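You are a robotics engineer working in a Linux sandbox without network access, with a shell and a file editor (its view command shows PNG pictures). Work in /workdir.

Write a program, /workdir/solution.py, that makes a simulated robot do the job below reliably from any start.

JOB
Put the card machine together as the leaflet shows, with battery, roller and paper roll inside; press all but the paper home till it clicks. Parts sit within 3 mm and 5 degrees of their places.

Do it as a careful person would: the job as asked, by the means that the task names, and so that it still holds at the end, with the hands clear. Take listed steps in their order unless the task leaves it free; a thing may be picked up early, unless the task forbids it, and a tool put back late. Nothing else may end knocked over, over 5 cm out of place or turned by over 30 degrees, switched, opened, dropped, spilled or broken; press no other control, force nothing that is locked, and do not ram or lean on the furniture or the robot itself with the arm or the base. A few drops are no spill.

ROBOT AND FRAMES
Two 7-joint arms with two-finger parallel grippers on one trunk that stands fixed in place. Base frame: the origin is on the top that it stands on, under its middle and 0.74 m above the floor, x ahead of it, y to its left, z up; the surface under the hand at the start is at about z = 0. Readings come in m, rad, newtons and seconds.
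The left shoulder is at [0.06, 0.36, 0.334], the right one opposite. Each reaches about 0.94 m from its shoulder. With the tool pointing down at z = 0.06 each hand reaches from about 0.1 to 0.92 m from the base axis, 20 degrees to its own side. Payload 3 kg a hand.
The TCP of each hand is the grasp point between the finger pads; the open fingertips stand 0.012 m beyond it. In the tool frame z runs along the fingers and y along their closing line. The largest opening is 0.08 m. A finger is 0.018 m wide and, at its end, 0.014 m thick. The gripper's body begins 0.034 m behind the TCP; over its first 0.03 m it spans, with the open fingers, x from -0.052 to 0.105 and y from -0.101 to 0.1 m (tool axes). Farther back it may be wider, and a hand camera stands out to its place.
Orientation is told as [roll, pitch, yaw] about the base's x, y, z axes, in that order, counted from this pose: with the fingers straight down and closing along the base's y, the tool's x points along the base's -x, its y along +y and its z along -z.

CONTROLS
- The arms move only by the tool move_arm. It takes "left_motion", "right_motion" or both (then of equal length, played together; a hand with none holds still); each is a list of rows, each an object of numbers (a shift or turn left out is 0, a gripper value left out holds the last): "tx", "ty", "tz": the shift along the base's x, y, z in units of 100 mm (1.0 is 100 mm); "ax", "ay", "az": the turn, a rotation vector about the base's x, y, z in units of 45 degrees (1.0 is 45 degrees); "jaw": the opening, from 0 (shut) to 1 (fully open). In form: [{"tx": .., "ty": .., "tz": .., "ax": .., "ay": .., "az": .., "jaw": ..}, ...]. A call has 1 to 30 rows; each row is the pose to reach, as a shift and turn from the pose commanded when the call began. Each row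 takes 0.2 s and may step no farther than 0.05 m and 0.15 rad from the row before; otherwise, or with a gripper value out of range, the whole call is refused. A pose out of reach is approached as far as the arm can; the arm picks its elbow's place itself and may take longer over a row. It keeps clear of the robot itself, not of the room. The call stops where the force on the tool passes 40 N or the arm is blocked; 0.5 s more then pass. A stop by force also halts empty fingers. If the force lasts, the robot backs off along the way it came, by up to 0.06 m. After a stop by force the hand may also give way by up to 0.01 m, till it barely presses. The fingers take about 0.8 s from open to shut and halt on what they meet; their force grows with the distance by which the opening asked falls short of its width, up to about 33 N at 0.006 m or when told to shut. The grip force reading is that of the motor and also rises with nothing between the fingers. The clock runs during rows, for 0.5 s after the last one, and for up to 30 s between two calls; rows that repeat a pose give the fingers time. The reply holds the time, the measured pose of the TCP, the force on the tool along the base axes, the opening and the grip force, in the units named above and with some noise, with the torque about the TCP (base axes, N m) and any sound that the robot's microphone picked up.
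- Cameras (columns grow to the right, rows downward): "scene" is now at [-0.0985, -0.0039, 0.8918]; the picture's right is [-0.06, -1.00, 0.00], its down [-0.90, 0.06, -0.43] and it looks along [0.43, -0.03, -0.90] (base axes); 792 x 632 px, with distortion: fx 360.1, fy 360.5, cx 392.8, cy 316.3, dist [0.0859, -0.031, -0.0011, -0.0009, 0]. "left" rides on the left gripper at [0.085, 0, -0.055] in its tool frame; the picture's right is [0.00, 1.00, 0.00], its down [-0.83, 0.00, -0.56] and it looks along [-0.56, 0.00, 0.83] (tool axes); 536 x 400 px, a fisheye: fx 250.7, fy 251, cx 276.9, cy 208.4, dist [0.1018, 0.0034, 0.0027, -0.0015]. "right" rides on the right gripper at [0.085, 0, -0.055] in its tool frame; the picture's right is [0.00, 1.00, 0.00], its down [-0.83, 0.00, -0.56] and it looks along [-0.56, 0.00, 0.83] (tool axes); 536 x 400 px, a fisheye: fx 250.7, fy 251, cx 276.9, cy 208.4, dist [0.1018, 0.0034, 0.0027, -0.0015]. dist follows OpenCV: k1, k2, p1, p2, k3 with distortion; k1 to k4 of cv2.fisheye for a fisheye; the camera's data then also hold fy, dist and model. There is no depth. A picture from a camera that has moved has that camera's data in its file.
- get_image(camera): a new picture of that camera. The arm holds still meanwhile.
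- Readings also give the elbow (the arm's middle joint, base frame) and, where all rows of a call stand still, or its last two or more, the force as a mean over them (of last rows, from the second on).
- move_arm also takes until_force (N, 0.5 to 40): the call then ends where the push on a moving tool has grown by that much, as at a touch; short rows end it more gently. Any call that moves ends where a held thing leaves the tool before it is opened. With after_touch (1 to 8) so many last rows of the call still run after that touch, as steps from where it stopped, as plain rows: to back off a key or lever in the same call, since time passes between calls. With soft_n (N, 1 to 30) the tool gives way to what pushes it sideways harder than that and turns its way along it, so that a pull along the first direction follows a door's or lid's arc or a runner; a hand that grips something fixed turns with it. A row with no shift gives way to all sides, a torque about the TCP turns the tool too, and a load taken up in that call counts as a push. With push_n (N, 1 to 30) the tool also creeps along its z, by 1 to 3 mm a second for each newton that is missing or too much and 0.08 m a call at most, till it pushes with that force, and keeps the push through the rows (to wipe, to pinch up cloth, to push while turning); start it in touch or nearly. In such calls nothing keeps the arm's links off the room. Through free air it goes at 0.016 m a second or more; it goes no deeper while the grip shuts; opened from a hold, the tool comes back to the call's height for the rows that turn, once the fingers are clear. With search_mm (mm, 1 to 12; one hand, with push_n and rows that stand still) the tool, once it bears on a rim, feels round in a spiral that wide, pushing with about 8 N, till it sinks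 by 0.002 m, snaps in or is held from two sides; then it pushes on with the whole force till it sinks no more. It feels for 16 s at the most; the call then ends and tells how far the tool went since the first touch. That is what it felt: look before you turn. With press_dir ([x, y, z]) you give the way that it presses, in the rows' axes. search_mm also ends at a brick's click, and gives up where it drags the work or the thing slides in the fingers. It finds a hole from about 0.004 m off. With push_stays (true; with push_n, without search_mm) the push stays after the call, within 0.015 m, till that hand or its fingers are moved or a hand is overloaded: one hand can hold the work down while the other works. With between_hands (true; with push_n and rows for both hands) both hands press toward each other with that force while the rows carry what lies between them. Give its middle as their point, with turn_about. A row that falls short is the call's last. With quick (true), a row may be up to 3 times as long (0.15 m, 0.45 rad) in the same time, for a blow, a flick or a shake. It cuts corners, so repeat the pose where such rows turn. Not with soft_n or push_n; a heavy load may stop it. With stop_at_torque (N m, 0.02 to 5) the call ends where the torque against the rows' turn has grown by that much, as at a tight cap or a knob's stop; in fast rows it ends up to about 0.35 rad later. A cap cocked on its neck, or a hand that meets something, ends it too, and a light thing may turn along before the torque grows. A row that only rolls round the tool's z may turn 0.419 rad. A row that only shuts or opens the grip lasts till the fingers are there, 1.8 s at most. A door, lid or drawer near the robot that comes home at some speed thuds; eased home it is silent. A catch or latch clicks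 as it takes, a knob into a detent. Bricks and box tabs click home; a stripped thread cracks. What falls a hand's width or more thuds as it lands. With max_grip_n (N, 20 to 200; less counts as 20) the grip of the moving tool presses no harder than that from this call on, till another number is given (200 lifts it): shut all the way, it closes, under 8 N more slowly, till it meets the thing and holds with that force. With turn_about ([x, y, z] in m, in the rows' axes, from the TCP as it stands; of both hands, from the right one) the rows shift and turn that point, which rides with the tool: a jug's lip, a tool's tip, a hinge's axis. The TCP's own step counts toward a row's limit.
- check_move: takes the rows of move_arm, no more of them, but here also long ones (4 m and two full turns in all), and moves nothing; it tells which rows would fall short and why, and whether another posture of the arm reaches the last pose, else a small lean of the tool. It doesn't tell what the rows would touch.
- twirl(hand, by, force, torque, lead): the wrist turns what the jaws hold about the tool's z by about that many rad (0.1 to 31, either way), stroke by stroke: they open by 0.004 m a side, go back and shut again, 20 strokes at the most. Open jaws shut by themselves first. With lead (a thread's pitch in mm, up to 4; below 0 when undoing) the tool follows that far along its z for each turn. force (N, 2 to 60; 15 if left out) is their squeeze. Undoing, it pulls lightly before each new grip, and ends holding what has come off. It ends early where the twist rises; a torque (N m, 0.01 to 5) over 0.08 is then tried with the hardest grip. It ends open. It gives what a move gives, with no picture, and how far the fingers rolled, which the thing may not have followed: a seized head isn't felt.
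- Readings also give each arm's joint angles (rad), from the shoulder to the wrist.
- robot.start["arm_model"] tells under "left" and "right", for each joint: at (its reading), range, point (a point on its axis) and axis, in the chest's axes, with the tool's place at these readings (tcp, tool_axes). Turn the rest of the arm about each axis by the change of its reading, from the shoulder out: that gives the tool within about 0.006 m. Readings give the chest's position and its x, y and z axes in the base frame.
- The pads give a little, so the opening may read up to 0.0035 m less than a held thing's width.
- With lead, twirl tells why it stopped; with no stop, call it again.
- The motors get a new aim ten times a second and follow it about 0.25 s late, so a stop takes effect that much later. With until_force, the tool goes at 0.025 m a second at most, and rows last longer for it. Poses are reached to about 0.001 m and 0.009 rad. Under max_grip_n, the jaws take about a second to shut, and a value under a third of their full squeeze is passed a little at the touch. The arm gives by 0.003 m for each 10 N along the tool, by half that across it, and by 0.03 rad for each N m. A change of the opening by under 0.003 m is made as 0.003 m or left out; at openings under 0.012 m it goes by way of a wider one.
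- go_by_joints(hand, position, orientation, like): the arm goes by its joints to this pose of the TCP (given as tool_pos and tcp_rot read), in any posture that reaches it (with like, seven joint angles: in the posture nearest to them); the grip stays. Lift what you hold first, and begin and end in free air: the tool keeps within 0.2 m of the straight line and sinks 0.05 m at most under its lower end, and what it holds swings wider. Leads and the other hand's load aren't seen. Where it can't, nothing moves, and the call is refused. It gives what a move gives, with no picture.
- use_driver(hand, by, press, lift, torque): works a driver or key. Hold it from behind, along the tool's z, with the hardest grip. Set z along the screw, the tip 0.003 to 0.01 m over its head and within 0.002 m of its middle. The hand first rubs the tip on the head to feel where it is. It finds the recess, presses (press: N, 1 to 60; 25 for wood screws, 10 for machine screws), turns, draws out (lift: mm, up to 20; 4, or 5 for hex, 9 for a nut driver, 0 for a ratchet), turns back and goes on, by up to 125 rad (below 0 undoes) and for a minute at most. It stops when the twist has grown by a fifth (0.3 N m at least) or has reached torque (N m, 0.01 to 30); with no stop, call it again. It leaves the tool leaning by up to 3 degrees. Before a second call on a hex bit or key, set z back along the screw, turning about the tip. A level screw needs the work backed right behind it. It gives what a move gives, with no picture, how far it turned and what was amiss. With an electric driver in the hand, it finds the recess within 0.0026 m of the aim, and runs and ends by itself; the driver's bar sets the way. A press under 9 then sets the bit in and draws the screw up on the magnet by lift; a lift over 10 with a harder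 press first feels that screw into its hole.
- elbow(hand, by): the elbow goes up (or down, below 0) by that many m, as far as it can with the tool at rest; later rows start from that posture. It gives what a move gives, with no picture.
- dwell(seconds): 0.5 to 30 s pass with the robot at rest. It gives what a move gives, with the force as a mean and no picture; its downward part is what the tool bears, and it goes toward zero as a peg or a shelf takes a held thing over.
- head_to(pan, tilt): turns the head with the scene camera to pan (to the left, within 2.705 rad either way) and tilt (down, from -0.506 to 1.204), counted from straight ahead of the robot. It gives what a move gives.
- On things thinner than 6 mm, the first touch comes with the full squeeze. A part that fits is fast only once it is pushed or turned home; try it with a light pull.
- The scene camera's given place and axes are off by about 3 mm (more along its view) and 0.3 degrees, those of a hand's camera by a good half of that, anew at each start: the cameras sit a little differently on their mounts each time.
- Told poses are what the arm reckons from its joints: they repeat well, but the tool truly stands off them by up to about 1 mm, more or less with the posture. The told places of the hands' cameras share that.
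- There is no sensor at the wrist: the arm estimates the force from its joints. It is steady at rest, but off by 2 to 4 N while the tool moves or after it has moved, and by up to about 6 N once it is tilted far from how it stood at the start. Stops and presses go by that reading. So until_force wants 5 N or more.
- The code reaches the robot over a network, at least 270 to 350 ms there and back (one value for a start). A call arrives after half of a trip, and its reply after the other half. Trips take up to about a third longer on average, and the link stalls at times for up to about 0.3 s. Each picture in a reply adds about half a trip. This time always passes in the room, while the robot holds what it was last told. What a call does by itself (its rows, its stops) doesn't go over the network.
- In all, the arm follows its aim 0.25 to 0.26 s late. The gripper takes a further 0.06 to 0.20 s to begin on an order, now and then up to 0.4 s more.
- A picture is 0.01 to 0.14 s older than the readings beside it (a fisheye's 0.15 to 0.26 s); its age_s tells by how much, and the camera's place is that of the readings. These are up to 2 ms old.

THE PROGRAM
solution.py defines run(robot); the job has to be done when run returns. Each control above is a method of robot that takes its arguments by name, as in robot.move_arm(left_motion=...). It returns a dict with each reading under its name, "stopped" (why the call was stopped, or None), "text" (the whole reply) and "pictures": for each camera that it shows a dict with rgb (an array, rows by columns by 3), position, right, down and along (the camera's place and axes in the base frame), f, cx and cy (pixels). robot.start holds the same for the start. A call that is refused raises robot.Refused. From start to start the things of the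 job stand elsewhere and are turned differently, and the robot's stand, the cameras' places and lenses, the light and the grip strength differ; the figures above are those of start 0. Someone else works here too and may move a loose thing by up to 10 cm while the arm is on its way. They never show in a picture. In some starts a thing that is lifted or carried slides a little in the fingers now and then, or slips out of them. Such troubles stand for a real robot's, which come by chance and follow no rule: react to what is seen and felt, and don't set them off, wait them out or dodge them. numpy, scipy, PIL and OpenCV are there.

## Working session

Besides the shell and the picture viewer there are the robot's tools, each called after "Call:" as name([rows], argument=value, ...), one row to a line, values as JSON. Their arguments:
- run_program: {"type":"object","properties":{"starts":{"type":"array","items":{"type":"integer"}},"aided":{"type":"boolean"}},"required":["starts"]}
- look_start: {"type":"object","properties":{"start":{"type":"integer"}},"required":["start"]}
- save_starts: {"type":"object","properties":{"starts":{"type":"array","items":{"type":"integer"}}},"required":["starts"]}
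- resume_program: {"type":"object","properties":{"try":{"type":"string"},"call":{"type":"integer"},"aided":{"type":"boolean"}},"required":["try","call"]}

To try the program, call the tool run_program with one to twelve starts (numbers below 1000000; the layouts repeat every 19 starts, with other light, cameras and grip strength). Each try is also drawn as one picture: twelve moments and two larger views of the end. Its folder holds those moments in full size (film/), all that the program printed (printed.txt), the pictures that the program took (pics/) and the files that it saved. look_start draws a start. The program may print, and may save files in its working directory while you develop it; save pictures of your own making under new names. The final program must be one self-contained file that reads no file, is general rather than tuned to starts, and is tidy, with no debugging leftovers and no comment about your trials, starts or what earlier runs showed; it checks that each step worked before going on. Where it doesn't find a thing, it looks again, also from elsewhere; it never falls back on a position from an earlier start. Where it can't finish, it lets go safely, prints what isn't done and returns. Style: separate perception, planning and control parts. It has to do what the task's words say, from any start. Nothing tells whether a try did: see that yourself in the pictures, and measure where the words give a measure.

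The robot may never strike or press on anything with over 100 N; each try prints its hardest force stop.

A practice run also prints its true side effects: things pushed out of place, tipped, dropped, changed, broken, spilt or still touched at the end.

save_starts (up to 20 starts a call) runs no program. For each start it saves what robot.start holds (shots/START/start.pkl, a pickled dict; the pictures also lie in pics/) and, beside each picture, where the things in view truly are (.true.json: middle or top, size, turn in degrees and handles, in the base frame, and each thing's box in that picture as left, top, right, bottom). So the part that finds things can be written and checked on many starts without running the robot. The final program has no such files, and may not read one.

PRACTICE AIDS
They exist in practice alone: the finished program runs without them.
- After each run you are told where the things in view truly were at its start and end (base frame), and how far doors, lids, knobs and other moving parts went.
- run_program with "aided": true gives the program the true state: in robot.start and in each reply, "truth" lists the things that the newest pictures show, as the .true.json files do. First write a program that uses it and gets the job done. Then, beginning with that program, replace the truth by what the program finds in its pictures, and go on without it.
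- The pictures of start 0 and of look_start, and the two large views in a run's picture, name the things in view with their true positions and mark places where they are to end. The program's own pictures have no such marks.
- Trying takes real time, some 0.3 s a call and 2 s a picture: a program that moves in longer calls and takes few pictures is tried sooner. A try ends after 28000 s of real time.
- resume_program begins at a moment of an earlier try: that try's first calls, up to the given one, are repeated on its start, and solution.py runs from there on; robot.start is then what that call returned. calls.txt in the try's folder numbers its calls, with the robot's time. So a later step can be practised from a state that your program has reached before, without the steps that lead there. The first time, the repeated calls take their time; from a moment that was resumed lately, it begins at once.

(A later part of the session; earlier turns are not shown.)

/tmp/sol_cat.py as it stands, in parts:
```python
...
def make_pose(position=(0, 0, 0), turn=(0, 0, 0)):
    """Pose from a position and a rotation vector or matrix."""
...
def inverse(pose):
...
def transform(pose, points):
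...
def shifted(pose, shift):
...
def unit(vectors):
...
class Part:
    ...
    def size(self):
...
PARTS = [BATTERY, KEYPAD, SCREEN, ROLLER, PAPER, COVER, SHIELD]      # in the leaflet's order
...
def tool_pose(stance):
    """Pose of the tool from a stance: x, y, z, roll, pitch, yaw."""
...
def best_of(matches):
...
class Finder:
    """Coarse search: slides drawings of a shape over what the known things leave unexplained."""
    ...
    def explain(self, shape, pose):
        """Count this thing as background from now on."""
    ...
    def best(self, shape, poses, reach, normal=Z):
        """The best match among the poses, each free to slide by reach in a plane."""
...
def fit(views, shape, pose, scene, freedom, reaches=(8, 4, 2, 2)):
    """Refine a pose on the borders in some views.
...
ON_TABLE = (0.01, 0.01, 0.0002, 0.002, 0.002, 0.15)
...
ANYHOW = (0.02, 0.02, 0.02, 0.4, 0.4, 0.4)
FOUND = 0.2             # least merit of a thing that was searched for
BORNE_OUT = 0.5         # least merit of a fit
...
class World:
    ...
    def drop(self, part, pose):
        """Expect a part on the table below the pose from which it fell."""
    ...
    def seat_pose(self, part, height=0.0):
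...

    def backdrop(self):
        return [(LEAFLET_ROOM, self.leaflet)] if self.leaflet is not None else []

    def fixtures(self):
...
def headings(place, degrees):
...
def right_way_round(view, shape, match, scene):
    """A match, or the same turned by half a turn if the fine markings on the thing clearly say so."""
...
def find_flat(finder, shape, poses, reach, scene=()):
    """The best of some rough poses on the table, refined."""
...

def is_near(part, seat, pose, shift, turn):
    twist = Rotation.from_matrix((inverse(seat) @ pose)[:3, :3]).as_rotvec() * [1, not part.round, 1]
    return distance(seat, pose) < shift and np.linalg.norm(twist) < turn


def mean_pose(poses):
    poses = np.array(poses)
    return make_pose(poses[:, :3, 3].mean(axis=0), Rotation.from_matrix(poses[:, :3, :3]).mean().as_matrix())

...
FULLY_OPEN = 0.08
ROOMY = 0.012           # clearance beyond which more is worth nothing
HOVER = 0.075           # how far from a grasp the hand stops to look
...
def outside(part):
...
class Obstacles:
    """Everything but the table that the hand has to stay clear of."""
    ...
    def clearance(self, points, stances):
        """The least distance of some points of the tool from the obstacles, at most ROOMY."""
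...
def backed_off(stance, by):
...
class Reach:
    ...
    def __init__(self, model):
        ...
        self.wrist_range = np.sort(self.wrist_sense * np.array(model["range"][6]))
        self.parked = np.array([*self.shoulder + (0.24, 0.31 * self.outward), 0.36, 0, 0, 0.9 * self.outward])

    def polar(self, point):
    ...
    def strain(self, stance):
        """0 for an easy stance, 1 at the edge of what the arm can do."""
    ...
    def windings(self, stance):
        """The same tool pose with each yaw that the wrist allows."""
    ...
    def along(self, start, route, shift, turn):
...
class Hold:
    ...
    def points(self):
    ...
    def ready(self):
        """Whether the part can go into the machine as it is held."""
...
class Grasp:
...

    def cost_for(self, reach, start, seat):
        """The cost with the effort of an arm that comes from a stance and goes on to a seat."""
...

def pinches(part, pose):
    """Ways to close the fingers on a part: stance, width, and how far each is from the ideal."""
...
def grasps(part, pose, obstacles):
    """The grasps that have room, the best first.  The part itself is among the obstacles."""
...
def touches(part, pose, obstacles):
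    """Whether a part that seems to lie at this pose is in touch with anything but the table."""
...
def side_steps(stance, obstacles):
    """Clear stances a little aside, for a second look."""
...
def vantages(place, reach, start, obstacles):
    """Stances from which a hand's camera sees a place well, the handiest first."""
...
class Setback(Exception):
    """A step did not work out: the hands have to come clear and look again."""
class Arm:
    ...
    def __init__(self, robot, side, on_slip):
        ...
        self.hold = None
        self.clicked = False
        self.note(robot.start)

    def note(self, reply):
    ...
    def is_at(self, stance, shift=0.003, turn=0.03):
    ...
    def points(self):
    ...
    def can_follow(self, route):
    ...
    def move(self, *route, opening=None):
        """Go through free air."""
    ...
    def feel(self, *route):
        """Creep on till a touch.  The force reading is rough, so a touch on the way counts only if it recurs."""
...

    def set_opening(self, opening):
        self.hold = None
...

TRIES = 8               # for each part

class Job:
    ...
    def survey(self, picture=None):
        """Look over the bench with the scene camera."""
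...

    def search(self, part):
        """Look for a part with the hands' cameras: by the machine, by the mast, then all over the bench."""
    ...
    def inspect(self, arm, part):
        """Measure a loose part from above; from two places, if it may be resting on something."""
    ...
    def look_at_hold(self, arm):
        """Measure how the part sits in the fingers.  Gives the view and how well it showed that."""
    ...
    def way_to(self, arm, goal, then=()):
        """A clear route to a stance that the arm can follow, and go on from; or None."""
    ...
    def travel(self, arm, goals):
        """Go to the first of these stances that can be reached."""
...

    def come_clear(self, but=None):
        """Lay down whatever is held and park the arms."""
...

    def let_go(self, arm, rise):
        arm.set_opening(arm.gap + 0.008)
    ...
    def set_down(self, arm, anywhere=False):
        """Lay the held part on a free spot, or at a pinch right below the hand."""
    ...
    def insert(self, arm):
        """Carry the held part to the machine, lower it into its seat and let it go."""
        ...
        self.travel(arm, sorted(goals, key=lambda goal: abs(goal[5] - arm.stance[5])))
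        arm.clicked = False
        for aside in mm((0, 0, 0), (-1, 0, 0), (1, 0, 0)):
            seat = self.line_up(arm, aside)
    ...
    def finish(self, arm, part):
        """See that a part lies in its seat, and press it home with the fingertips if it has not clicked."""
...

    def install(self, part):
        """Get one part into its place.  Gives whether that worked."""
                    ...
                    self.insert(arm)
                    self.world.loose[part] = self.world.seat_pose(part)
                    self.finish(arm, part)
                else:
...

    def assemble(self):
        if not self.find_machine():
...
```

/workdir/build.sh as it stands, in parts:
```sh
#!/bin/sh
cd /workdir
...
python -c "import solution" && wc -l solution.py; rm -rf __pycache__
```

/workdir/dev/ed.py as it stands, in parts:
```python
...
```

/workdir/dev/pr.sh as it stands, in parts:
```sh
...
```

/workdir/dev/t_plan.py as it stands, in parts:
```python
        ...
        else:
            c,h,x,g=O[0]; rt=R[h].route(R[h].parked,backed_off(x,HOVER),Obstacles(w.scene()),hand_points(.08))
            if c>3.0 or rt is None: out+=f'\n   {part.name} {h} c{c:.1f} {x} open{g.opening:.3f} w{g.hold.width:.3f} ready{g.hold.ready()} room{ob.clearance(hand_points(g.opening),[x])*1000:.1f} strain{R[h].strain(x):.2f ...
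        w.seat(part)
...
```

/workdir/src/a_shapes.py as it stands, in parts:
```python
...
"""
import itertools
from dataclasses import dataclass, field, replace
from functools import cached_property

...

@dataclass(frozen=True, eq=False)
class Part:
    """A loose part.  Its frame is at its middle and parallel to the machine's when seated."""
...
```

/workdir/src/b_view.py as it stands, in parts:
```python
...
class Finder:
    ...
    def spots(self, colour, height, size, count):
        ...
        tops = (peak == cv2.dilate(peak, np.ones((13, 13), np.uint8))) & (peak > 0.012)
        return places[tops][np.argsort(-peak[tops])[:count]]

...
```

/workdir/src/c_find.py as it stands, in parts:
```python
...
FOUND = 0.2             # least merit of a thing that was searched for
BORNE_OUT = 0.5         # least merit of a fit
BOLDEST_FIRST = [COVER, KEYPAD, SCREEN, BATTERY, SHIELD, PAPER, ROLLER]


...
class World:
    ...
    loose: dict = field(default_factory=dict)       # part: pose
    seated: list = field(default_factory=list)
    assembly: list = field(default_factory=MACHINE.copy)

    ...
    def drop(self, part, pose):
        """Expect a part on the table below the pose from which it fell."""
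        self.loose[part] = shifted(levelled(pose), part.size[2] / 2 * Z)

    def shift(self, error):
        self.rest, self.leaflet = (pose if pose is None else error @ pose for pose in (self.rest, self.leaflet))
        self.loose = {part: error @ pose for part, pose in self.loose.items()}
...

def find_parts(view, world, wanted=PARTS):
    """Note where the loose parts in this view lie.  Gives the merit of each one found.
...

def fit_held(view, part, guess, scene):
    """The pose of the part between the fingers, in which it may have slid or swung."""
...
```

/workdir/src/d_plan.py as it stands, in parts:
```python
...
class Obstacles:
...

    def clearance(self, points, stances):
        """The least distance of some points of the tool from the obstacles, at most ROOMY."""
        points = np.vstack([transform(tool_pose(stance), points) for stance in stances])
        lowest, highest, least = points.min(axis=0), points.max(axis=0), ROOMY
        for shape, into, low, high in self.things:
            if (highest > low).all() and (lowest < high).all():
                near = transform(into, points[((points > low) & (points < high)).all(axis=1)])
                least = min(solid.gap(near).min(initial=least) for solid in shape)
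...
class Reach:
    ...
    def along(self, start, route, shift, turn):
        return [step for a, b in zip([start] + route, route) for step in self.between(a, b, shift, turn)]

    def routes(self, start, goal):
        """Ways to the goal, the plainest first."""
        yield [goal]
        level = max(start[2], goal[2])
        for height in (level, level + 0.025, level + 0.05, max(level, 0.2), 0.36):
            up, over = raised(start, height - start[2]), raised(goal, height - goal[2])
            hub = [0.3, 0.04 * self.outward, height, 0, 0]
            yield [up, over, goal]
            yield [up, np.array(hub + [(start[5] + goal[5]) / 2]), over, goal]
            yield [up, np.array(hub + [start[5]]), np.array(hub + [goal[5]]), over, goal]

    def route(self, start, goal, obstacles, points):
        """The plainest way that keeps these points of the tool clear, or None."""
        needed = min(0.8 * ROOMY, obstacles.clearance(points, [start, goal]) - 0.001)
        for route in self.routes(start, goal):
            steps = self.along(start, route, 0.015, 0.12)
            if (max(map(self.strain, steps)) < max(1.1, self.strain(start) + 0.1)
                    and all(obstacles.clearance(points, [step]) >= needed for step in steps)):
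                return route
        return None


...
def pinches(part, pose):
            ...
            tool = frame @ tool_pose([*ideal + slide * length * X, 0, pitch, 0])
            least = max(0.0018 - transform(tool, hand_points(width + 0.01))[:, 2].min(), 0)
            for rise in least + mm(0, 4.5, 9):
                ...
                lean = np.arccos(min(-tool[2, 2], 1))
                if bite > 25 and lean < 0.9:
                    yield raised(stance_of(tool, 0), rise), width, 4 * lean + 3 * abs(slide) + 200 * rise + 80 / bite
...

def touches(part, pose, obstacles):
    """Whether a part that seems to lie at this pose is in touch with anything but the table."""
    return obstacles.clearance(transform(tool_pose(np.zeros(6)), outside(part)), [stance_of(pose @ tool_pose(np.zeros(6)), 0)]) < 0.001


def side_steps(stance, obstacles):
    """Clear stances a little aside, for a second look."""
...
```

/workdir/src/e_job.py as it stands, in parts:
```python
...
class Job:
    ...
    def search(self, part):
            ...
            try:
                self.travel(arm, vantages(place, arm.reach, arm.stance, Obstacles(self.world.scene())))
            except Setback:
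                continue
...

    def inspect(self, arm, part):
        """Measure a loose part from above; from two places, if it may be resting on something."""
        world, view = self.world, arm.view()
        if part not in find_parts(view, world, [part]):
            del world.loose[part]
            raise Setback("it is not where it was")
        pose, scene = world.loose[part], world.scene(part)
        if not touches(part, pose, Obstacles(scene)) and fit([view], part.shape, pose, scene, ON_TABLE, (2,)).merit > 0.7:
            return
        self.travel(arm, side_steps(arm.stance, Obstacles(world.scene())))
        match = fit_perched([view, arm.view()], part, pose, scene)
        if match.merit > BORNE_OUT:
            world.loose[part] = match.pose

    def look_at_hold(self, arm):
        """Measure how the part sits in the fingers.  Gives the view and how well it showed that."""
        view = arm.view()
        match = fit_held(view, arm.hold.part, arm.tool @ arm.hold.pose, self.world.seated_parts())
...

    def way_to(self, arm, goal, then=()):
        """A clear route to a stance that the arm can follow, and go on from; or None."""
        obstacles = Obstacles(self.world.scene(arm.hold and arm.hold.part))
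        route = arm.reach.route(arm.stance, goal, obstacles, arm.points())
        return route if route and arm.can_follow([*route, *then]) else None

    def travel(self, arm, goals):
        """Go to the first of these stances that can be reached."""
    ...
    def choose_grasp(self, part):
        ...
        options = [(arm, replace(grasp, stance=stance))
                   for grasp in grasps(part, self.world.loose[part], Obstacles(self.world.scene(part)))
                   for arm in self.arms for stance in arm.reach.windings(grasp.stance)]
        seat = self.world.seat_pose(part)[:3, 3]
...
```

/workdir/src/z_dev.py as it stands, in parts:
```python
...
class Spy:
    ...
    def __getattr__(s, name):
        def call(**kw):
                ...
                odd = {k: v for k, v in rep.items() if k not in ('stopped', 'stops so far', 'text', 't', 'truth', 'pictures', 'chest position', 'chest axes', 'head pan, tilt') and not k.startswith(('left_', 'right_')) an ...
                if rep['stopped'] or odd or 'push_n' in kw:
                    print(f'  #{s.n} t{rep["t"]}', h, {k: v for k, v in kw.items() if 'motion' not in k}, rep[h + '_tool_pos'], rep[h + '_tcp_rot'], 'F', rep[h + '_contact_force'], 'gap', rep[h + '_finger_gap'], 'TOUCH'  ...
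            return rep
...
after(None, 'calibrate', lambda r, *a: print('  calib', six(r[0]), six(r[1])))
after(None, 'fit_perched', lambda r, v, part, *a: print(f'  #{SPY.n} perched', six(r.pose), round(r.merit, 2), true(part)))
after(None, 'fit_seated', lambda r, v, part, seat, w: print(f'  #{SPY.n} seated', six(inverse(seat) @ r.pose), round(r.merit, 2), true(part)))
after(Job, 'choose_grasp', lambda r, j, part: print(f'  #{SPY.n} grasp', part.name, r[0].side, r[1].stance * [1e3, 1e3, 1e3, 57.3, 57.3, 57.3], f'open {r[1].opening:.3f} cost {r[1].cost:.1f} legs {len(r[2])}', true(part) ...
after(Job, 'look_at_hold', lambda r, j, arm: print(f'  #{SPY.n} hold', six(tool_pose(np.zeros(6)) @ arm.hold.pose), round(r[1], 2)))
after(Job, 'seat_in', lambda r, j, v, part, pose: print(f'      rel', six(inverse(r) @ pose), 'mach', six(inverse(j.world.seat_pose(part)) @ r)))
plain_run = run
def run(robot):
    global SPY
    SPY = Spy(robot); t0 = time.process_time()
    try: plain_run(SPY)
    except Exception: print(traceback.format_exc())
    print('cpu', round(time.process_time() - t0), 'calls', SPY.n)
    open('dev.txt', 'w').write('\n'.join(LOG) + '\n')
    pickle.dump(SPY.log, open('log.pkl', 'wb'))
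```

```bash
cd /workdir/dev && python - <<'E'
from ed import *
sub('a','import itertools\n','import itertools\nfrom contextlib import suppress\n')
sub('b','''        return places[tops][np.argsort''','''        if self.view.fisheye:
            tops &= np.linalg.norm(places - self.view.eye, axis=-1) < 1.7 * self.view.eye[2]
        return places[tops][np.argsort''')
sub('c','''BORNE_OUT = 0.5         # least merit of a fit
''','''BORNE_OUT = 0.5         # least merit of a fit
PLAIN = 0.75            # merit of a fit that leaves no doubt
''')
sub('c','''    seated: list = field(default_factory=list)
''','''    fallen: set = field(default_factory=set)        # loose parts that may lie any way up
    seated: list = field(default_factory=list)
''')
sub('c','''part.size[2] / 2 * Z)

''','''part.size[2] / 2 * Z)
        self.fallen.add(part)

''')
between('c','def find_parts','def fit_held','''def finder_for(view, world):
    return Finder(view, world.backdrop(), world.fixtures(), 2 if view.fisheye else 1)


def spots_of(finder, part, count):
    return finder.spots(part.shape[0].colour, part.size[2] / 2, np.sqrt(part.size[0] * part.size[1]), count)


def find_upright(finder, part, expected, scene):
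    """The best match of a part that lies on the table the right way up."""
    if expected is not None and finder.view.fisheye:
        match = fit([finder.view], part.shape, expected, scene, ON_TABLE, (12, 6, 3, 2))
        if match.merit > PLAIN and match.votes > 30:
            return right_way_round(finder.view, part.shape, match, scene)
    matches = [find_flat(finder, part.shape, headings(spot, range(0, 180 if part.round else 360, 15)), 0.03, scene)
               for spot in spots_of(finder, part, 5)]
    for match in matches:
        if expected is not None and distance(match.pose, expected) > 0.13:
            match.merit /= 2
    return best_of(matches)


def find_parts(view, world, wanted=PARTS):
    """Note where the loose parts in this view lie.  Gives the merit of each one found.

    What is known of a part that is not wanted gives way only to a clear sighting close to it.
    """
    finder, merits, found = finder_for(view, world), {}, []
    for part in (part for part in BOLDEST_FIRST if part not in world.seated):
        match = find_upright(finder, part, world.loose.get(part), world.backdrop() + found)
        if match.merit > FOUND:
            finder.explain(part.shape, match.pose)
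            found.append((part.shape, match.pose))
            if part in wanted or match.merit > BORNE_OUT:
                merits[part], world.loose[part] = match.merit, match.pose
    return merits


def freedom_of(part, freedom):
    """A round part's turn about its own axis does not show."""
    return np.array(freedom) * [1, 1, 1, 1, 0.001 if part.round else 1, 1]


def attitudes(part):
    """Poses of a part on the table with each of its faces, edges and corners down."""
    ups = [Z, Z + Y / 2, Y] if part.round else [up for up in itertools.product((-1, 0, 1), repeat=3) if any(up)]
    for up in ups:
        turn = Rotation.from_euler("zy", [-np.arctan2(up[1], up[0]), -np.arccos(unit(np.array(up))[2])])
        yield make_pose(-turn.apply(part.corners)[:, 2].min() * Z, turn.as_matrix())


def rough_tumbled(view, part, world):
    """The likeliest rough poses of a part that lies any way up near where it is expected."""
    finder, expected = finder_for(view, world), world.loose[part][:3, 3]
    for other in set(world.loose) - {part}:
        finder.explain(other.shape, world.loose[other])
    spots = [spot for spot in spots_of(finder, part, 8) if np.linalg.norm(spot - expected) < 0.1] + [expected]
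    around = headings(spots[0] * [1, 1, 0], range(0, 360, 20))
    matches = [finder.best(part.shape, [pose @ attitude for pose in around], 0.03) for attitude in attitudes(part)]
    return [match.pose for match in sorted(matches, key=lambda match: -match.merit)[:8]]


def fit_tumbled(views, part, world):
    """The pose of a part that may lie any way up, and on something, from views at different places."""
    freedom, starts = freedom_of(part, ANYHOW), []
    for view in views:
        for rough in [world.loose[part]] + rough_tumbled(view, part, world):
            sight = rough[:3, 3] - view.eye
            starts += [shifted(rough, sight * rise / sight[2]) for rise in (0, 0.012, 0.024, 0.036)]
    matches = sorted((fit(views, part.shape, start, [], freedom, (12, 6, 3)) for start in starts),
                     key=lambda match: -match.votes)
    flips = [0 * X] if part.round else np.pi * np.array([0 * X, X, Y, Z])
    return max((fit(views, part.shape, match.pose @ make_pose(turn=flip), world.scene(part), freedom, (5, 3, 2))
                for match in matches[:4] for flip in flips), key=lambda match: match.votes)


''')
sub('d','least = max(0.0018 -','least = max(0.0013 -')
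sub('d','if bite > 25 and','if bite > 20 and')
between('d','    def routes(','@dataclass\nclass Hold','''    def routes(self, start, goal):
        """Ways to the goal, the plainest and lowest first."""
        low = min(start[2], goal[2])
        for height in (low, low + 0.025, low + 0.05, low + 0.08, max(low, 0.22), 0.36):
            up, over = (backed_off(stance, max(height - stance[2], 0)) for stance in (start, goal))
            hub = [0.3, 0.04 * self.outward, height, 0, 0]
            yield [up, over, goal]
            yield [up, np.array(hub + [(start[5] + goal[5]) / 2]), over, goal]
            yield [up, np.array(hub + [start[5]]), np.array(hub + [goal[5]]), over, goal]

    def clear_routes(self, start, goal, obstacles, points):
        """The ways that keep these points of the tool clear."""
        needed = min(0.8 * ROOMY, obstacles.clearance(points, [start, goal]) - 0.001)
        for route in self.routes(start, goal):
            steps = self.along(start, route, 0.015, 0.12)
            if (max(map(self.strain, steps)) < max(1.1, self.strain(start) + 0.1)
                    and all(obstacles.clearance(points, [step]) >= needed for step in steps)):
                yield route


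''')
sub('d','''        return [step for a, b in zip([start] + route, route) for step in self.between(a, b, shift, turn)]
''','''        legs = [(a, b) for a, b in zip([start] + route, route) if (a != b).any()]
        return [step for a, b in legs for step in self.between(a, b, shift, turn)] or [start]
''')
between('d','def touches','def side_steps','''def touches(part, pose, obstacles):
    """Whether a part that seems to lie at this pose is in touch with anything but the table."""
    return obstacles.distance(transform(pose, outside(part))) < 0.001


''')
between('d','    def clearance(','        lowest, highest','''    def clearance(self, points, stances):
        """The least distance of some points of the tool at any of these stances."""
        return self.distance(np.vstack([transform(tool_pose(stance), points) for stance in stances]))

    def distance(self, points):
        """The least distance of some points from the obstacles, at most ROOMY."""
''')
between('e','    def inspect(','    def look_at_hold','''    def inspect(self, arm, part):
        """Measure a loose part from above; from two places, if it may not be lying flat on the table."""
        world, view = self.world, arm.view()
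        found = part in find_parts(view, world, [part])
        pose, scene = world.loose[part], world.scene(part)
        merit = fit([view], part.shape, pose, scene, ON_TABLE, (2,)).merit if found else 0
        if merit > PLAIN and part not in world.fallen and not touches(part, pose, Obstacles(scene)):
            return
        self.travel(arm, side_steps(arm.stance, Obstacles(world.scene())))
        match = fit_tumbled([view, arm.view()], part, world)
        if match.merit > BORNE_OUT:
            world.loose[part] = match.pose
        elif merit < BORNE_OUT:
            del world.loose[part]
            raise Setback("it is not where it was")

''')
between('e','    def way_to(','    def travel(','''    def way_to(self, arm, goal, then=()):
        """A clear route to a stance that the arm can follow, and go on from; or None."""
        obstacles = Obstacles(self.world.scene(arm.hold and arm.hold.part))
        routes = itertools.islice(arm.reach.clear_routes(arm.stance, goal, obstacles, arm.points()), 3)
        return next((route for route in routes if arm.can_follow([*route, *then])), None)

''')
sub('e','Obstacles(self.world.scene(part)))\n                   for arm','Obstacles(self.world.scene()))\n                   for arm')
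E
sed -i 's/rt=R\[h\].route(R\[h\].parked,backed_off(x,HOVER),Obstacles(w.scene()),hand_points(.08))/rt=next(R[h].clear_routes(R[h].parked,backed_off(x,HOVER),Obstacles(w.scene()),hand_points(.08)),None)/; s/if c>3.0 or/if c>8.0 or/' t_plan.py
(python t_plan.py 11 14 2 3 4 5 > /tmp/p1 2>&1 & python t_plan.py 8 9 12 15 16 17 > /tmp/p2 2>&1; wait); cat /tmp/p1 /tmp/p2; sh pr.sh 007_start3 200 | grep -v check | tail -32 | head -22
```

```text
11
   battery left c14.0 [ 0.106 -0.03   0.017  0.    -0.39  -3.683] open0.056 w0.050 readyFalse room0.8 strain0.00 route3
   roller left c12.2 [ 0.135  0.026  0.014  0.     0.    -3.019] open0.019 w0.009 readyFalse room5.0 strain0.00 route3 23s
14 27s
2 28s
3 31s
4 31s
5 27s
8
   paper roll left c9.0 [ 0.104 -0.059  0.015  0.    -0.26  -3.63 ] open0.040 w0.030 readyFalse room5.0 strain0.00 route3 28s
9 30s
12 26s
15 25s
16 27s
17 27s
 #243 t562.1 left {} [0.2878, -0.1721, 0.0789] [-0.002, 0.007, -1.909] F [-1.5, -1.1, 1.4] gap 0.0032 stopped in row 17 (left hand): the held thing left the tool {'stops so far': '1, the hardest at 46
The privacy shield: it slipped out of the fingers.
 #247 found 
 #248 grasp privacy shield left [ 273.49 -380.57 30.55 -0.25 0.6 6.58] open 0.080 cost 0.3 legs 1 ([0.282, -0.197, 0.038], 71.0, 68)
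 #251 found 
The privacy shield: it is not where it was.
 #255 found pri:0.31@289,-201,-106
 #256 grasp privacy shield left [ 287.6 -206.41 30. 0. 0. -106.31] open 0.080 cost 0.4 legs 1 ([0.282, -0.197, 0.038], 71.0, 68)
 #259 found 
The privacy shield: it is not where it was.
 #263 found pri:0.29@289,-200,-106
 #264 grasp privacy shield left [ 287.58 -206.18 30. -0. -0. -106.41] open 0.080 cost 0.4 legs 1 ([0.282, -0.197, 0.038], 71.0, 68)
 #267 found 
The privacy shield: it is not where it was.
 #271 found pri:0.30@289,-200,-107
 #272 grasp privacy shield left [ 287.24 -205.63 30. -0. 0. -106.86] open 0.080 cost 0.4 legs 1 ([0.282, -0.197, 0.038], 71.0, 68)
 #275 found 
The privacy shield: it is not where it was.
 #279 found pri:0.31@289,-200,-106
 #280 grasp privacy shield left [ 287.74 -206.19 30. 0. 0. -106.43] open 0.080 cost 0.4 legs 1 ([0.282, -0.197, 0.038], 71.0, 68)
 #283 found 
The privacy shield: it is not where it was.
```

```bash
cd /workdir/dev && python - <<'E'
from ed import *
sub('c','''    def backdrop(self):''','''    def nearly_home(self, part):
        """Whether a loose part lies in its seat, so that it only needs pressing."""
        turns = (0, np.pi) if part.round else (0,)
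        return any(is_near(part, self.seat_pose(part) @ make_pose(turn=turn * Z), self.loose[part], 0.003, 0.09)
                   for turn in turns)

    def backdrop(self):''')
between('c','def is_near','def mean_pose','''def is_near(part, seat, pose, shift, turn):
    relative = (inverse(seat) @ pose)[:3, :3]
    angle = np.arccos(min(abs(relative[1, 1]), 1)) if part.round else Rotation.from_matrix(relative).magnitude()
    return distance(seat, pose) < shift and angle < turn


''')
between('c','    def nearly_home','    def backdrop','''    def nearly_home(self, part):
        """Whether a loose part lies in its seat, so that it only needs pressing."""
        return is_near(part, self.seat_pose(part), self.loose[part], 0.003, 0.08)

''')
sub('c','''            starts += [shifted(rough, sight * rise / sight[2]) for rise in (0, 0.012, 0.024, 0.036)]
''','''            for rise in np.arange(0, 0.065, 0.012):
                starts.append(shifted(rough, sight * rise / sight[2]))
                if supports.distance(transform(starts[-1], outside(part))) > 0.002:
                    break
''')
sub('c','freedom, starts = freedom_of(part, ANYHOW), []','freedom, supports, starts = freedom_of(part, ANYHOW), Obstacles(world.scene(part)), []')
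sub('d','''        self.parked = np''','''        self.aloft = np.array([*self.shoulder + (0.36, 0.1 * self.outward), 0.42, 0, 0, 0])
        self.parked = np''')
between('d','    def cost_for','def pinches','''    def cost_for(self, reach, start, seat, tried):
        """The cost for an arm that comes from a stance, goes on to a seat and has tried other stances before."""
        way = self.hover - start
        effort = 2 * reach.strain(self.stance) + 2 * np.linalg.norm(way[:3]) + 0.2 * abs(way[5])
        cramp = 15 * max(0, 0.44 - reach.polar(seat)[0])        # a folded arm feels forces badly
        sameness = sum(2 * np.exp(-np.sum(((self.stance - other) / np.repeat([0.02, 0.4], 3)) ** 2)) for other in tried)
        return self.cost + effort + cramp + sameness


''')
sub('e','''        self.clicked = False
        self.note(robot.start)''','''        self.clicked = False
        self.tried = []                     # stances in which it has gone for the present part
        self.note(robot.start)''')
sub('e','''    def set_opening(self''','''    def straighten(self):
        """Bring the joints back to a plain posture, if the elbow has wandered off."""
        if abs(self.joints[2]) > 1.0:
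            with suppress(Setback, self.robot.Refused):
                self.move(self.reach.aloft)
                position, angles = self.reach.aloft.reshape(2, 3).tolist()
                self.note(self.robot.go_by_joints(hand=self.side, position=position, orientation=angles,
                                                  like=self.model["at"]))

    def set_opening(self''')
between('e','    def search(','    def inspect','''    def overlook(self, place):
        """Bring a hand to where its camera sees a place.  Gives its arm."""
        arm = min(self.arms, key=lambda arm: abs(arm.reach.polar(place)[0] - 0.5))
        self.come_clear(but=arm)
        self.travel(arm, vantages(place, arm.reach, arm.stance, Obstacles(self.world.scene())))
        return arm

    def search(self, part):
        """Look for a part with the hands' cameras: by the mast, by the machine, then all over the bench."""
        places = [(0.12, 0), self.world.machine[:2, 3]]
        for place in [*places, *itertools.product((0.3, 0.46, 0.15), (-0.18, 0.18, 0, -0.4, 0.4))]:
            with suppress(Setback):
                if part in find_parts(self.overlook(place).view(), self.world, [part]):
                    return
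        raise Setback("it is nowhere to be seen")

''')
sub('e','''            world.loose[part] = match.pose
        elif merit''','''            world.loose[part] = match.pose
            if match.pose[2, 2] < 0.9:
                world.fallen.add(part)
        elif merit''')
between('e','    def come_clear','    def let_go','''    def park(self, arm):
        """Lay down whatever a hand holds and take it out of the way."""
        for attempt in range(4):
            if arm.is_at(arm.reach.parked, 0.02, 0.1):
                return
            way_out = backed_off(arm.stance, np.clip(0.09 - arm.stance[2], 0.01, HOVER))
            if attempt:
                way_out[:2] += 0.03 * unit(self.world.machine[:2, 3] - arm.stance[:2])
            with suppress(Setback):
                arm.move(way_out)
            with suppress(Setback):
                if arm.hold:
                    self.set_down(arm, anywhere=attempt > 1)
                self.travel(arm, [arm.reach.parked])

    def come_clear(self, but=None):
        for arm in self.arms:
            if arm is not but:
                self.park(arm)

    # Handling -----------------------------------------------------------

    def choose_grasp(self, part):
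        """The best arm and grasp for a part, and the route to where it looks before gripping; or None."""
        options = [(arm, replace(grasp, stance=stance))
                   for grasp in grasps(part, self.world.loose[part], Obstacles(self.world.scene()))
                   for arm in self.arms for stance in arm.reach.windings(grasp.stance)]
        seat, refused = self.world.seat_pose(part)[:3, 3], {arm: [] for arm in self.arms}
        for _ in range(min(len(options), 25)):
            costs = [grasp.cost_for(arm.reach, arm.stance, seat, arm.tried + refused[arm]) for arm, grasp in options]
            arm, grasp = options.pop(np.argmin(costs))
            self.come_clear(but=arm)
            route = self.way_to(arm, grasp.hover, [grasp.stance, grasp.hover])
            if route:
                self.last_choice = arm, grasp.stance
                return arm, grasp, route
            refused[arm].append(grasp.stance)
        return None

    def approach(self, part):
        """Measure a part and bring a hand over it.  Gives the arm and its grasp; no grasp if it lies in its seat."""
        if part not in self.world.loose:
            self.search(part)
        looked = None
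        for _ in range(5):
            arm, grasp, route = self.choose_grasp(part) or (None, None, None)
            if grasp is None and looked:
                raise Setback("no hand can get at it")
            if grasp is None:
                arm = self.overlook(self.world.loose[part][:2, 3])
            elif arm is looked and arm.is_at(grasp.hover, 0.09, 0.6):
                arm.move(*route, opening=grasp.opening)
                return arm, grasp
            else:
                arm.move(*route, opening=FULLY_OPEN)
            self.inspect(arm, part)
            if self.world.nearly_home(part):
                return arm, None
            looked = arm
        raise Setback("it does not stay in one place")

    def pick_up(self, arm, grasp):
        arm.feel(grasp.stance)
        if not arm.is_at(grasp.stance):
            raise Setback("the fingers met something on their way down")
        arm.set_opening(0)
        if not -0.004 < arm.gap - grasp.hold.width < 0.002:
            arm.set_opening(grasp.opening)
            raise Setback("the fingers did not close on it squarely")
        arm.hold = grasp.hold
        arm.move(backed_off(arm.stance, 0.045))
        if self.look_at_hold(arm)[1] < BORNE_OUT:
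            raise Setback("it does not sit in the fingers as it should")

''')
between('e','    def install(','    def assemble','''    def try_to_install(self, part):
        """Put a part into its place, or at least lay it down so that the next try can."""
        self.survey()
        arm, grasp = self.approach(part)
        arm.clicked = False
        if grasp is None:
            over = [np.array([*self.world.seat_pose(part, HOVER)[:3, 3], 0, 0, yaw]) for yaw in (0, np.pi)]
            self.travel(arm, [winding for stance in over for winding in arm.reach.windings(stance)])
        else:
            self.pick_up(arm, grasp)
            if not arm.hold.ready():
                return self.set_down(arm)
            self.insert(arm)
        self.finish(arm, part)

    def install(self, part):
        """Get one part into its place.  Gives whether that worked."""
        for arm in self.arms:
            arm.tried = []
        for _ in range(TRIES):
            self.last_choice = None
            try:
                self.try_to_install(part)
            except Setback as setback:
                print(f"The {part.name}: {setback}.")
                self.come_clear()
                for arm in self.arms:
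                    arm.straighten()
            self.come_clear()
            if part in self.world.seated:
                return True
            if self.last_choice:
                arm, stance = self.last_choice
                arm.tried.append(stance)
        return False

''')
sub('e','''        arm.clicked = False
        for aside''','''        self.world.loose[part] = self.world.seat_pose(part)
        for aside''')
sub('e','''where it is

    # Looking''','''where it is
        self.last_choice = None             # of arm and stance to grip the present part

    # Looking''')
sub('e','TRIES = 8 ','TRIES = 10')
E
cat > t_tumble.py <<'E'
from common import *
import time
# t_tumble.py RUN part n1 n2
R=Run(sys.argv[1]); nm=[k for k in NAMES if sys.argv[2] in k][0]; p=NAMES[nm]; N=list(map(int,sys.argv[3:]))
V=[R.view(n) for n in N]; w=world_at(R,N[-1]); t=R.truth(N[-1])[nm]; print(t['centre'],t['yaw'],t['tilt'])
if p in w.seated: w.seated.remove(p)
w.drop(p,S.make_pose(np.array(t['centre'])+[.015,.02,0],S.Z))
t0=time.time(); m=S.fit_tumbled(V,p,w); print(six(m.pose),'tilt',np.degrees(np.arccos(m.pose[2,2])),m.merit,m.votes,round(time.time()-t0))
vw.sheet([wire(R.pic(n)[1]['rgb'],v.project,[(p.shape,m.pose)]) for n,v in zip(N,V)],3,'../v/a.png')
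E
python t_tumble.py 007_start3 shield 251 259
```

```text
[0.282, -0.197, 0.038] -19.0 68
[ 281.83 -196.95   38.6    -8.64   67.27   62.88] tilt 67.54523872742091 0.8176943699731903 237 14
```

View /workdir/v/a.png

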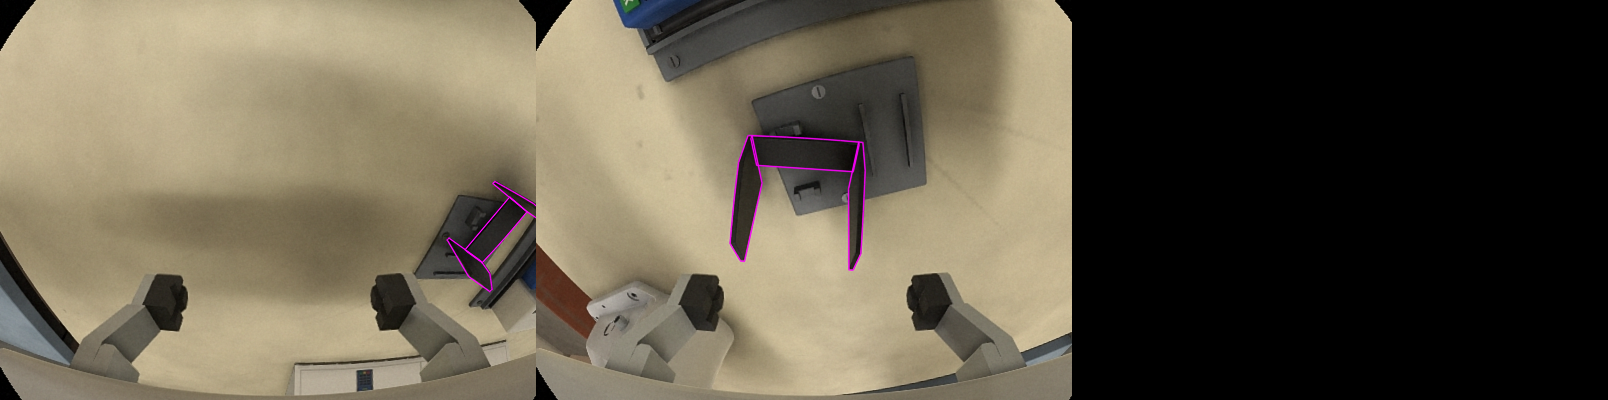

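```bash
cd /workdir/dev && python - <<'E'
from ed import *
sub('z',"after(None, 'fit_perched', lambda r, v, part, *a: print(f'  #{SPY.n} perched', six(r.pose), round(r.merit, 2), true(part)))","after(None, 'fit_tumbled', lambda r, v, part, *a: print(f'  #{SPY.n} tumbled', six(r.pose).round(1), 'tilt', round(np.degrees(np.arccos(min(r.pose[2, 2], 1)))), round(r.merit, 2), r.votes, true(part)))")
sub('z',"lambda r, j, part: print(f'  #{SPY.n} grasp'","lambda r, j, part: print(f'  #{SPY.n} no grasp') if r is None else print(f'  #{SPY.n} grasp'")
sub('z',"if rep['stopped'] or odd or 'push_n' in kw:","if rep['stopped'] or odd or 'push_n' in kw or 'like' in kw:")
sub('z',"if 'motion' not in k}","if 'motion' not in k and k not in ('like', 'position', 'orientation')}")
sub('z',"    try: plain_run(SPY)\n","    try: plain_run(SPY); extra(SPY)\n")
sub('z',"plain_run = run\n",'''plain_run = run
def extra(robot):
    if round(robot.start['left_tool_pos'][0], 3) != 0.613: return
    L, R = JOB.arms
    R.move(np.array([0.38, -0.16, 0.25, 0, 0, 0])); L.move(np.array([0.38, 0.06, 0.38, 0, -0.7, -np.pi / 2])); L.view()
    R.move(np.array([0.38, -0.16, 0.25, 0, 0, 1.57])); L.view()
    JOB.come_clear()
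after(Job, '__init__', lambda r, j, *a: globals().__setitem__('JOB', j))
''')
E
cd .. && ./build.sh
```

```text
1678 solution.py
```

Call:
run_program(starts=[11,3,4,5,10,13,14,15], aided=true)

```text
start 11: the program ran to its end; ended at 768 s after 313 calls; force stops 0; side effects: none; picture: runs/011_start11/film.png
truly, at the start (base frame, m): thermal paper roll middle [0.183, -0.256, 0.015], turned -14.0 degrees; card machine battery middle [0.087, -0.019, 0.006], turned 149.0 degrees; card machine keypad middle [0.089, 0.214, 0.011], turned -63.0 degrees; card machine screen middle [0.367, 0.134, 0.01], turned -20.0 degrees; printer roller middle [0.109, 0.023, 0.004], turned -173.0 degrees; printer cover middle [0.373, -0.289, 0.02], turned 48.0 degrees; privacy shield middle [0.416, -0.143, 0.022], turned 19.0 degrees; leaflet middle [0.581, 0.057, 0.133], turned -90.0 degrees
truly, at the end (base frame, m): card machine keypad middle [0.216, 0.0, 0.027], turned -90.0 degrees; card machine screen middle [0.279, 0.001, 0.026], turned -90.0 degrees; printer cover middle [0.335, 0.001, 0.036], turned -90.0 degrees; privacy shield middle [0.22, 0.0, 0.038], turned -90.0 degrees
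The battery: the fingers did not close on it squarely.
The roller: the arm fell short.
The card machine is together.
cpu 164 calls 313

start 3: the program ran to its end; ended at 521 s after 220 calls; force stops 0; side effects: none; picture: runs/011_start3/film.png
truly, at the start (base frame, m): thermal paper roll middle [0.249, -0.123, 0.017], turned -15.0 degrees; card machine battery middle [0.16, -0.111, 0.006], turned 12.0 degrees; card machine keypad middle [0.179, 0.246, 0.011], turned 8.0 degrees; card machine screen middle [0.442, 0.108, 0.01], turned -39.0 degrees; printer roller middle [0.323, 0.079, 0.004], turned -156.0 degrees; printer cover middle [0.482, -0.242, 0.02], turned -142.0 degrees; privacy shield middle [0.28, -0.38, 0.022], turned 96.0 degrees; leaflet middle [0.655, -0.069, 0.133], turned -86.0 degrees; card machine body middle [0.321, -0.05, 0.017], turned -90.0 degrees
truly, at the end (base frame, m): card machine keypad middle [0.265, -0.051, 0.027], turned -90.0 degrees; card machine screen middle [0.328, -0.05, 0.026], turned -90.0 degrees; printer cover middle [0.384, -0.05, 0.036], turned -90.0 degrees; privacy shield middle [0.269, -0.051, 0.038], turned -90.0 degrees
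The card machine is together.
cpu 115 calls 220

start 4: the program ran to its end; ended at 516 s after 209 calls; force stops 0; side effects: none; picture: runs/011_start4/film.png
truly, at the start (base frame, m): thermal paper roll middle [0.213, -0.272, 0.015], turned 24.0 degrees; card machine battery middle [0.387, 0.294, 0.006], turned 143.0 degrees; card machine keypad middle [0.09, 0.208, 0.011], turned 25.0 degrees; card machine screen middle [0.244, 0.183, 0.01], turned 179.0 degrees; printer roller middle [0.138, 0.082, 0.004], turned 62.0 degrees; printer cover middle [0.477, 0.087, 0.02], turned -29.0 degrees; privacy shield middle [0.472, -0.064, 0.022], turned -64.0 degrees; leaflet middle [0.657, 0.093, 0.133], turned -87.0 degrees; card machine body middle [0.321, 0.05, 0.017], turned -90.0 degrees
truly, at the end (base frame, m): thermal paper roll middle [0.213, -0.272, 0.015], turned 24.0 degrees; card machine keypad middle [0.265, 0.05, 0.027], turned -90.0 degrees; card machine screen middle [0.328, 0.05, 0.026], turned -90.0 degrees; printer roller middle [0.206, 0.043, 0.005], turned 74.0 degrees; printer cover middle [0.477, 0.087, 0.02], turned -29.0 degrees; privacy shield middle [0.472, -0.064, 0.022], turned -64.0 degrees
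The roller: no hand can get at it.
The roller: no hand can get at it.
The roller: no hand can get at it.
The roller: no hand can get at it.
The roller: no hand can get at it.
The roller: no hand can get at it.
The roller: no hand can get at it.
The roller: no hand can get at it.
The roller: no hand can get at it.
The roller: no hand can get at it.
Not done: roller, paper roll, printer cover, privacy shield.
cpu 125 calls 209

start 5: the program ran to its end; ended at 821 s after 329 calls; force stops 0; side effects: none; picture: runs/011_start5/film.png
truly, at the start (base frame, m): thermal paper roll middle [0.418, -0.045, 0.015], turned -146.0 degrees; card machine battery middle [0.1, 0.103, 0.006], turned -45.0 degrees; card machine keypad middle [0.185, 0.259, 0.011], turned -46.0 degrees; card machine screen middle [0.306, 0.281, 0.01], turned 135.0 degrees; printer roller middle [0.444, 0.117, 0.004], turned -15.0 degrees; printer cover middle [0.312, -0.252, 0.02], turned 159.0 degrees; privacy shield middle [0.138, -0.082, 0.022], turned 73.0 degrees; leaflet middle [0.614, -0.026, 0.133], turned -92.0 degrees
truly, at the end (base frame, m): card machine keypad middle [0.216, 0.05, 0.027], turned -90.0 degrees; card machine screen middle [0.279, 0.05, 0.026], turned -90.0 degrees; printer cover middle [0.335, 0.05, 0.036], turned -90.0 degrees; privacy shield middle [0.22, 0.05, 0.038], turned -90.0 degrees
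The printer cover: it slipped out of the fingers.
The privacy shield: it slipped out of the fingers.
The privacy shield: there is no clear way.
The card machine is together.
cpu 240 calls 329

start 10: the program ran to its end; ended at 562 s after 259 calls; force stops 0; side effects: none; picture: runs/011_start10/film.png
truly, at the start (base frame, m): thermal paper roll middle [0.138, -0.23, 0.015], turned 25.0 degrees; card machine battery middle [0.288, 0.049, 0.006], turned -90.0 degrees; card machine keypad middle [0.477, -0.04, 0.011], turned -37.0 degrees; card machine screen middle [0.386, 0.112, 0.01], turned -150.0 degrees; printer roller middle [0.211, -0.22, 0.004], turned 43.0 degrees; printer cover middle [0.467, -0.233, 0.02], turned -82.0 degrees; privacy shield middle [0.456, -0.364, 0.022], turned -39.0 degrees; leaflet middle [0.649, -0.233, 0.133], turned -90.0 degrees; card machine body middle [0.321, -0.1, 0.017], turned -90.0 degrees
truly, at the end (base frame, m): thermal paper roll middle [0.138, -0.23, 0.015], turned 25.0 degrees; card machine keypad middle [0.266, -0.1, 0.027], turned -90.0 degrees; card machine screen middle [0.329, -0.1, 0.026], turned -90.0 degrees; printer roller middle [0.211, -0.22, 0.004], turned 43.0 degrees; printer cover middle [0.467, -0.233, 0.02], turned -82.0 degrees; privacy shield middle [0.456, -0.364, 0.022], turned -39.0 degrees; wall charger pack middle [0.398, 0.915, 0.053], turned -87.0 degrees
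The screen: the fingers did not close on it squarely.
The roller: the arm fell short.
The roller: the arm fell short.
The roller: the arm fell short.
The roller: the arm fell short.
The roller: the arm fell short.
The roller: the arm fell short.
The roller: the arm fell short.
The roller: the arm fell short.
The roller: the arm fell short.
The roller: the arm fell short.
Not done: roller, paper roll, printer cover, privacy shield.
cpu 115 calls 259

start 13: the program ran to its end; ended at 872 s after 328 calls; force stops 0; side effects: none; picture: runs/011_start13/film.png
truly, at the start (base frame, m): thermal paper roll middle [0.299, 0.256, 0.015], turned -122.0 degrees; card machine battery middle [0.13, 0.123, 0.006], turned 110.0 degrees; card machine keypad middle [0.49, 0.08, 0.011], turned -55.0 degrees; card machine screen middle [0.207, 0.229, 0.01], turned -80.0 degrees; printer roller middle [0.313, -0.184, 0.004], turned 78.0 degrees; printer cover middle [0.131, -0.189, 0.02], turned -158.0 degrees; privacy shield middle [0.54, -0.177, 0.022], turned -50.0 degrees; leaflet middle [0.666, 0.115, 0.133], turned -92.0 degrees
truly, at the end (base frame, m): card machine keypad middle [0.266, 0.05, 0.027], turned -90.0 degrees; card machine screen middle [0.329, 0.05, 0.026], turned -90.0 degrees; printer cover middle [0.385, 0.05, 0.036], turned -90.0 degrees; privacy shield middle [0.27, 0.05, 0.038], turned -90.0 degrees
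The battery: it slipped out of the fingers.
The privacy shield: it slipped out of the fingers.
The privacy shield: it does not sit in the fingers as it should.
The card machine is together.
cpu 263 calls 328

start 14: the program ran to its end; ended at 648 s after 268 calls; force stops 0; side effects: none; picture: runs/011_start14/film.png
truly, at the start (base frame, m): thermal paper roll middle [0.169, -0.038, 0.015], turned -94.0 degrees; card machine battery middle [0.471, -0.086, 0.006], turned 154.0 degrees; card machine keypad middle [0.294, 0.176, 0.011], turned 38.0 degrees; card machine screen middle [0.37, 0.067, 0.01], turned -75.0 degrees; printer roller middle [0.394, -0.433, 0.004], turned -57.0 degrees; printer cover middle [0.45, -0.317, 0.02], turned -113.0 degrees; privacy shield middle [0.154, -0.232, 0.022], turned -109.0 degrees; leaflet middle [0.646, -0.103, 0.133], turned -86.0 degrees; card machine body middle [0.321, -0.1, 0.017], turned -90.0 degrees
truly, at the end (base frame, m): card machine keypad middle [0.265, -0.1, 0.027], turned -90.0 degrees; card machine screen middle [0.328, -0.1, 0.026], turned -90.0 degrees; printer cover middle [0.384, -0.1, 0.036], turned -89.0 degrees; privacy shield middle [0.269, -0.1, 0.038], turned -90.0 degrees; wall charger pack middle [0.398, 0.915, 0.053], turned -87.0 degrees
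The battery: the fingers did not close on it squarely.
The card machine is together.
cpu 155 calls 268

start 15: the program ran to its end; ended at 605 s after 252 calls; force stops 0; side effects: none; picture: runs/011_start15/film.png
truly, at the start (base frame, m): thermal paper roll middle [0.21, -0.297, 0.015], turned 86.0 degrees; card machine battery middle [0.125, -0.052, 0.006], turned -143.0 degrees; card machine keypad middle [0.256, 0.206, 0.011], turned 110.0 degrees; card machine screen middle [0.403, 0.236, 0.01], turned 72.0 degrees; printer roller middle [0.439, -0.148, 0.004], turned -153.0 degrees; printer cover middle [0.254, -0.188, 0.02], turned -79.0 degrees; privacy shield middle [0.452, -0.225, 0.022], turned 36.0 degrees; leaflet middle [0.613, 0.114, 0.133], turned -99.0 degrees; card machine body middle [0.321, 0.05, 0.017], turned -90.0 degrees
truly, at the end (base frame, m): card machine keypad middle [0.265, 0.051, 0.027], turned -90.0 degrees; card machine screen middle [0.328, 0.05, 0.026], turned -90.0 degrees; printer cover middle [0.384, 0.05, 0.036], turned -90.0 degrees; privacy shield middle [0.269, 0.051, 0.038], turned -90.0 degrees
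The battery: the fingers did not close on it squarely.
The paper roll: the arm fell short.
The paper roll: the arm fell short.
The card machine is together.
cpu 130 calls 252
```

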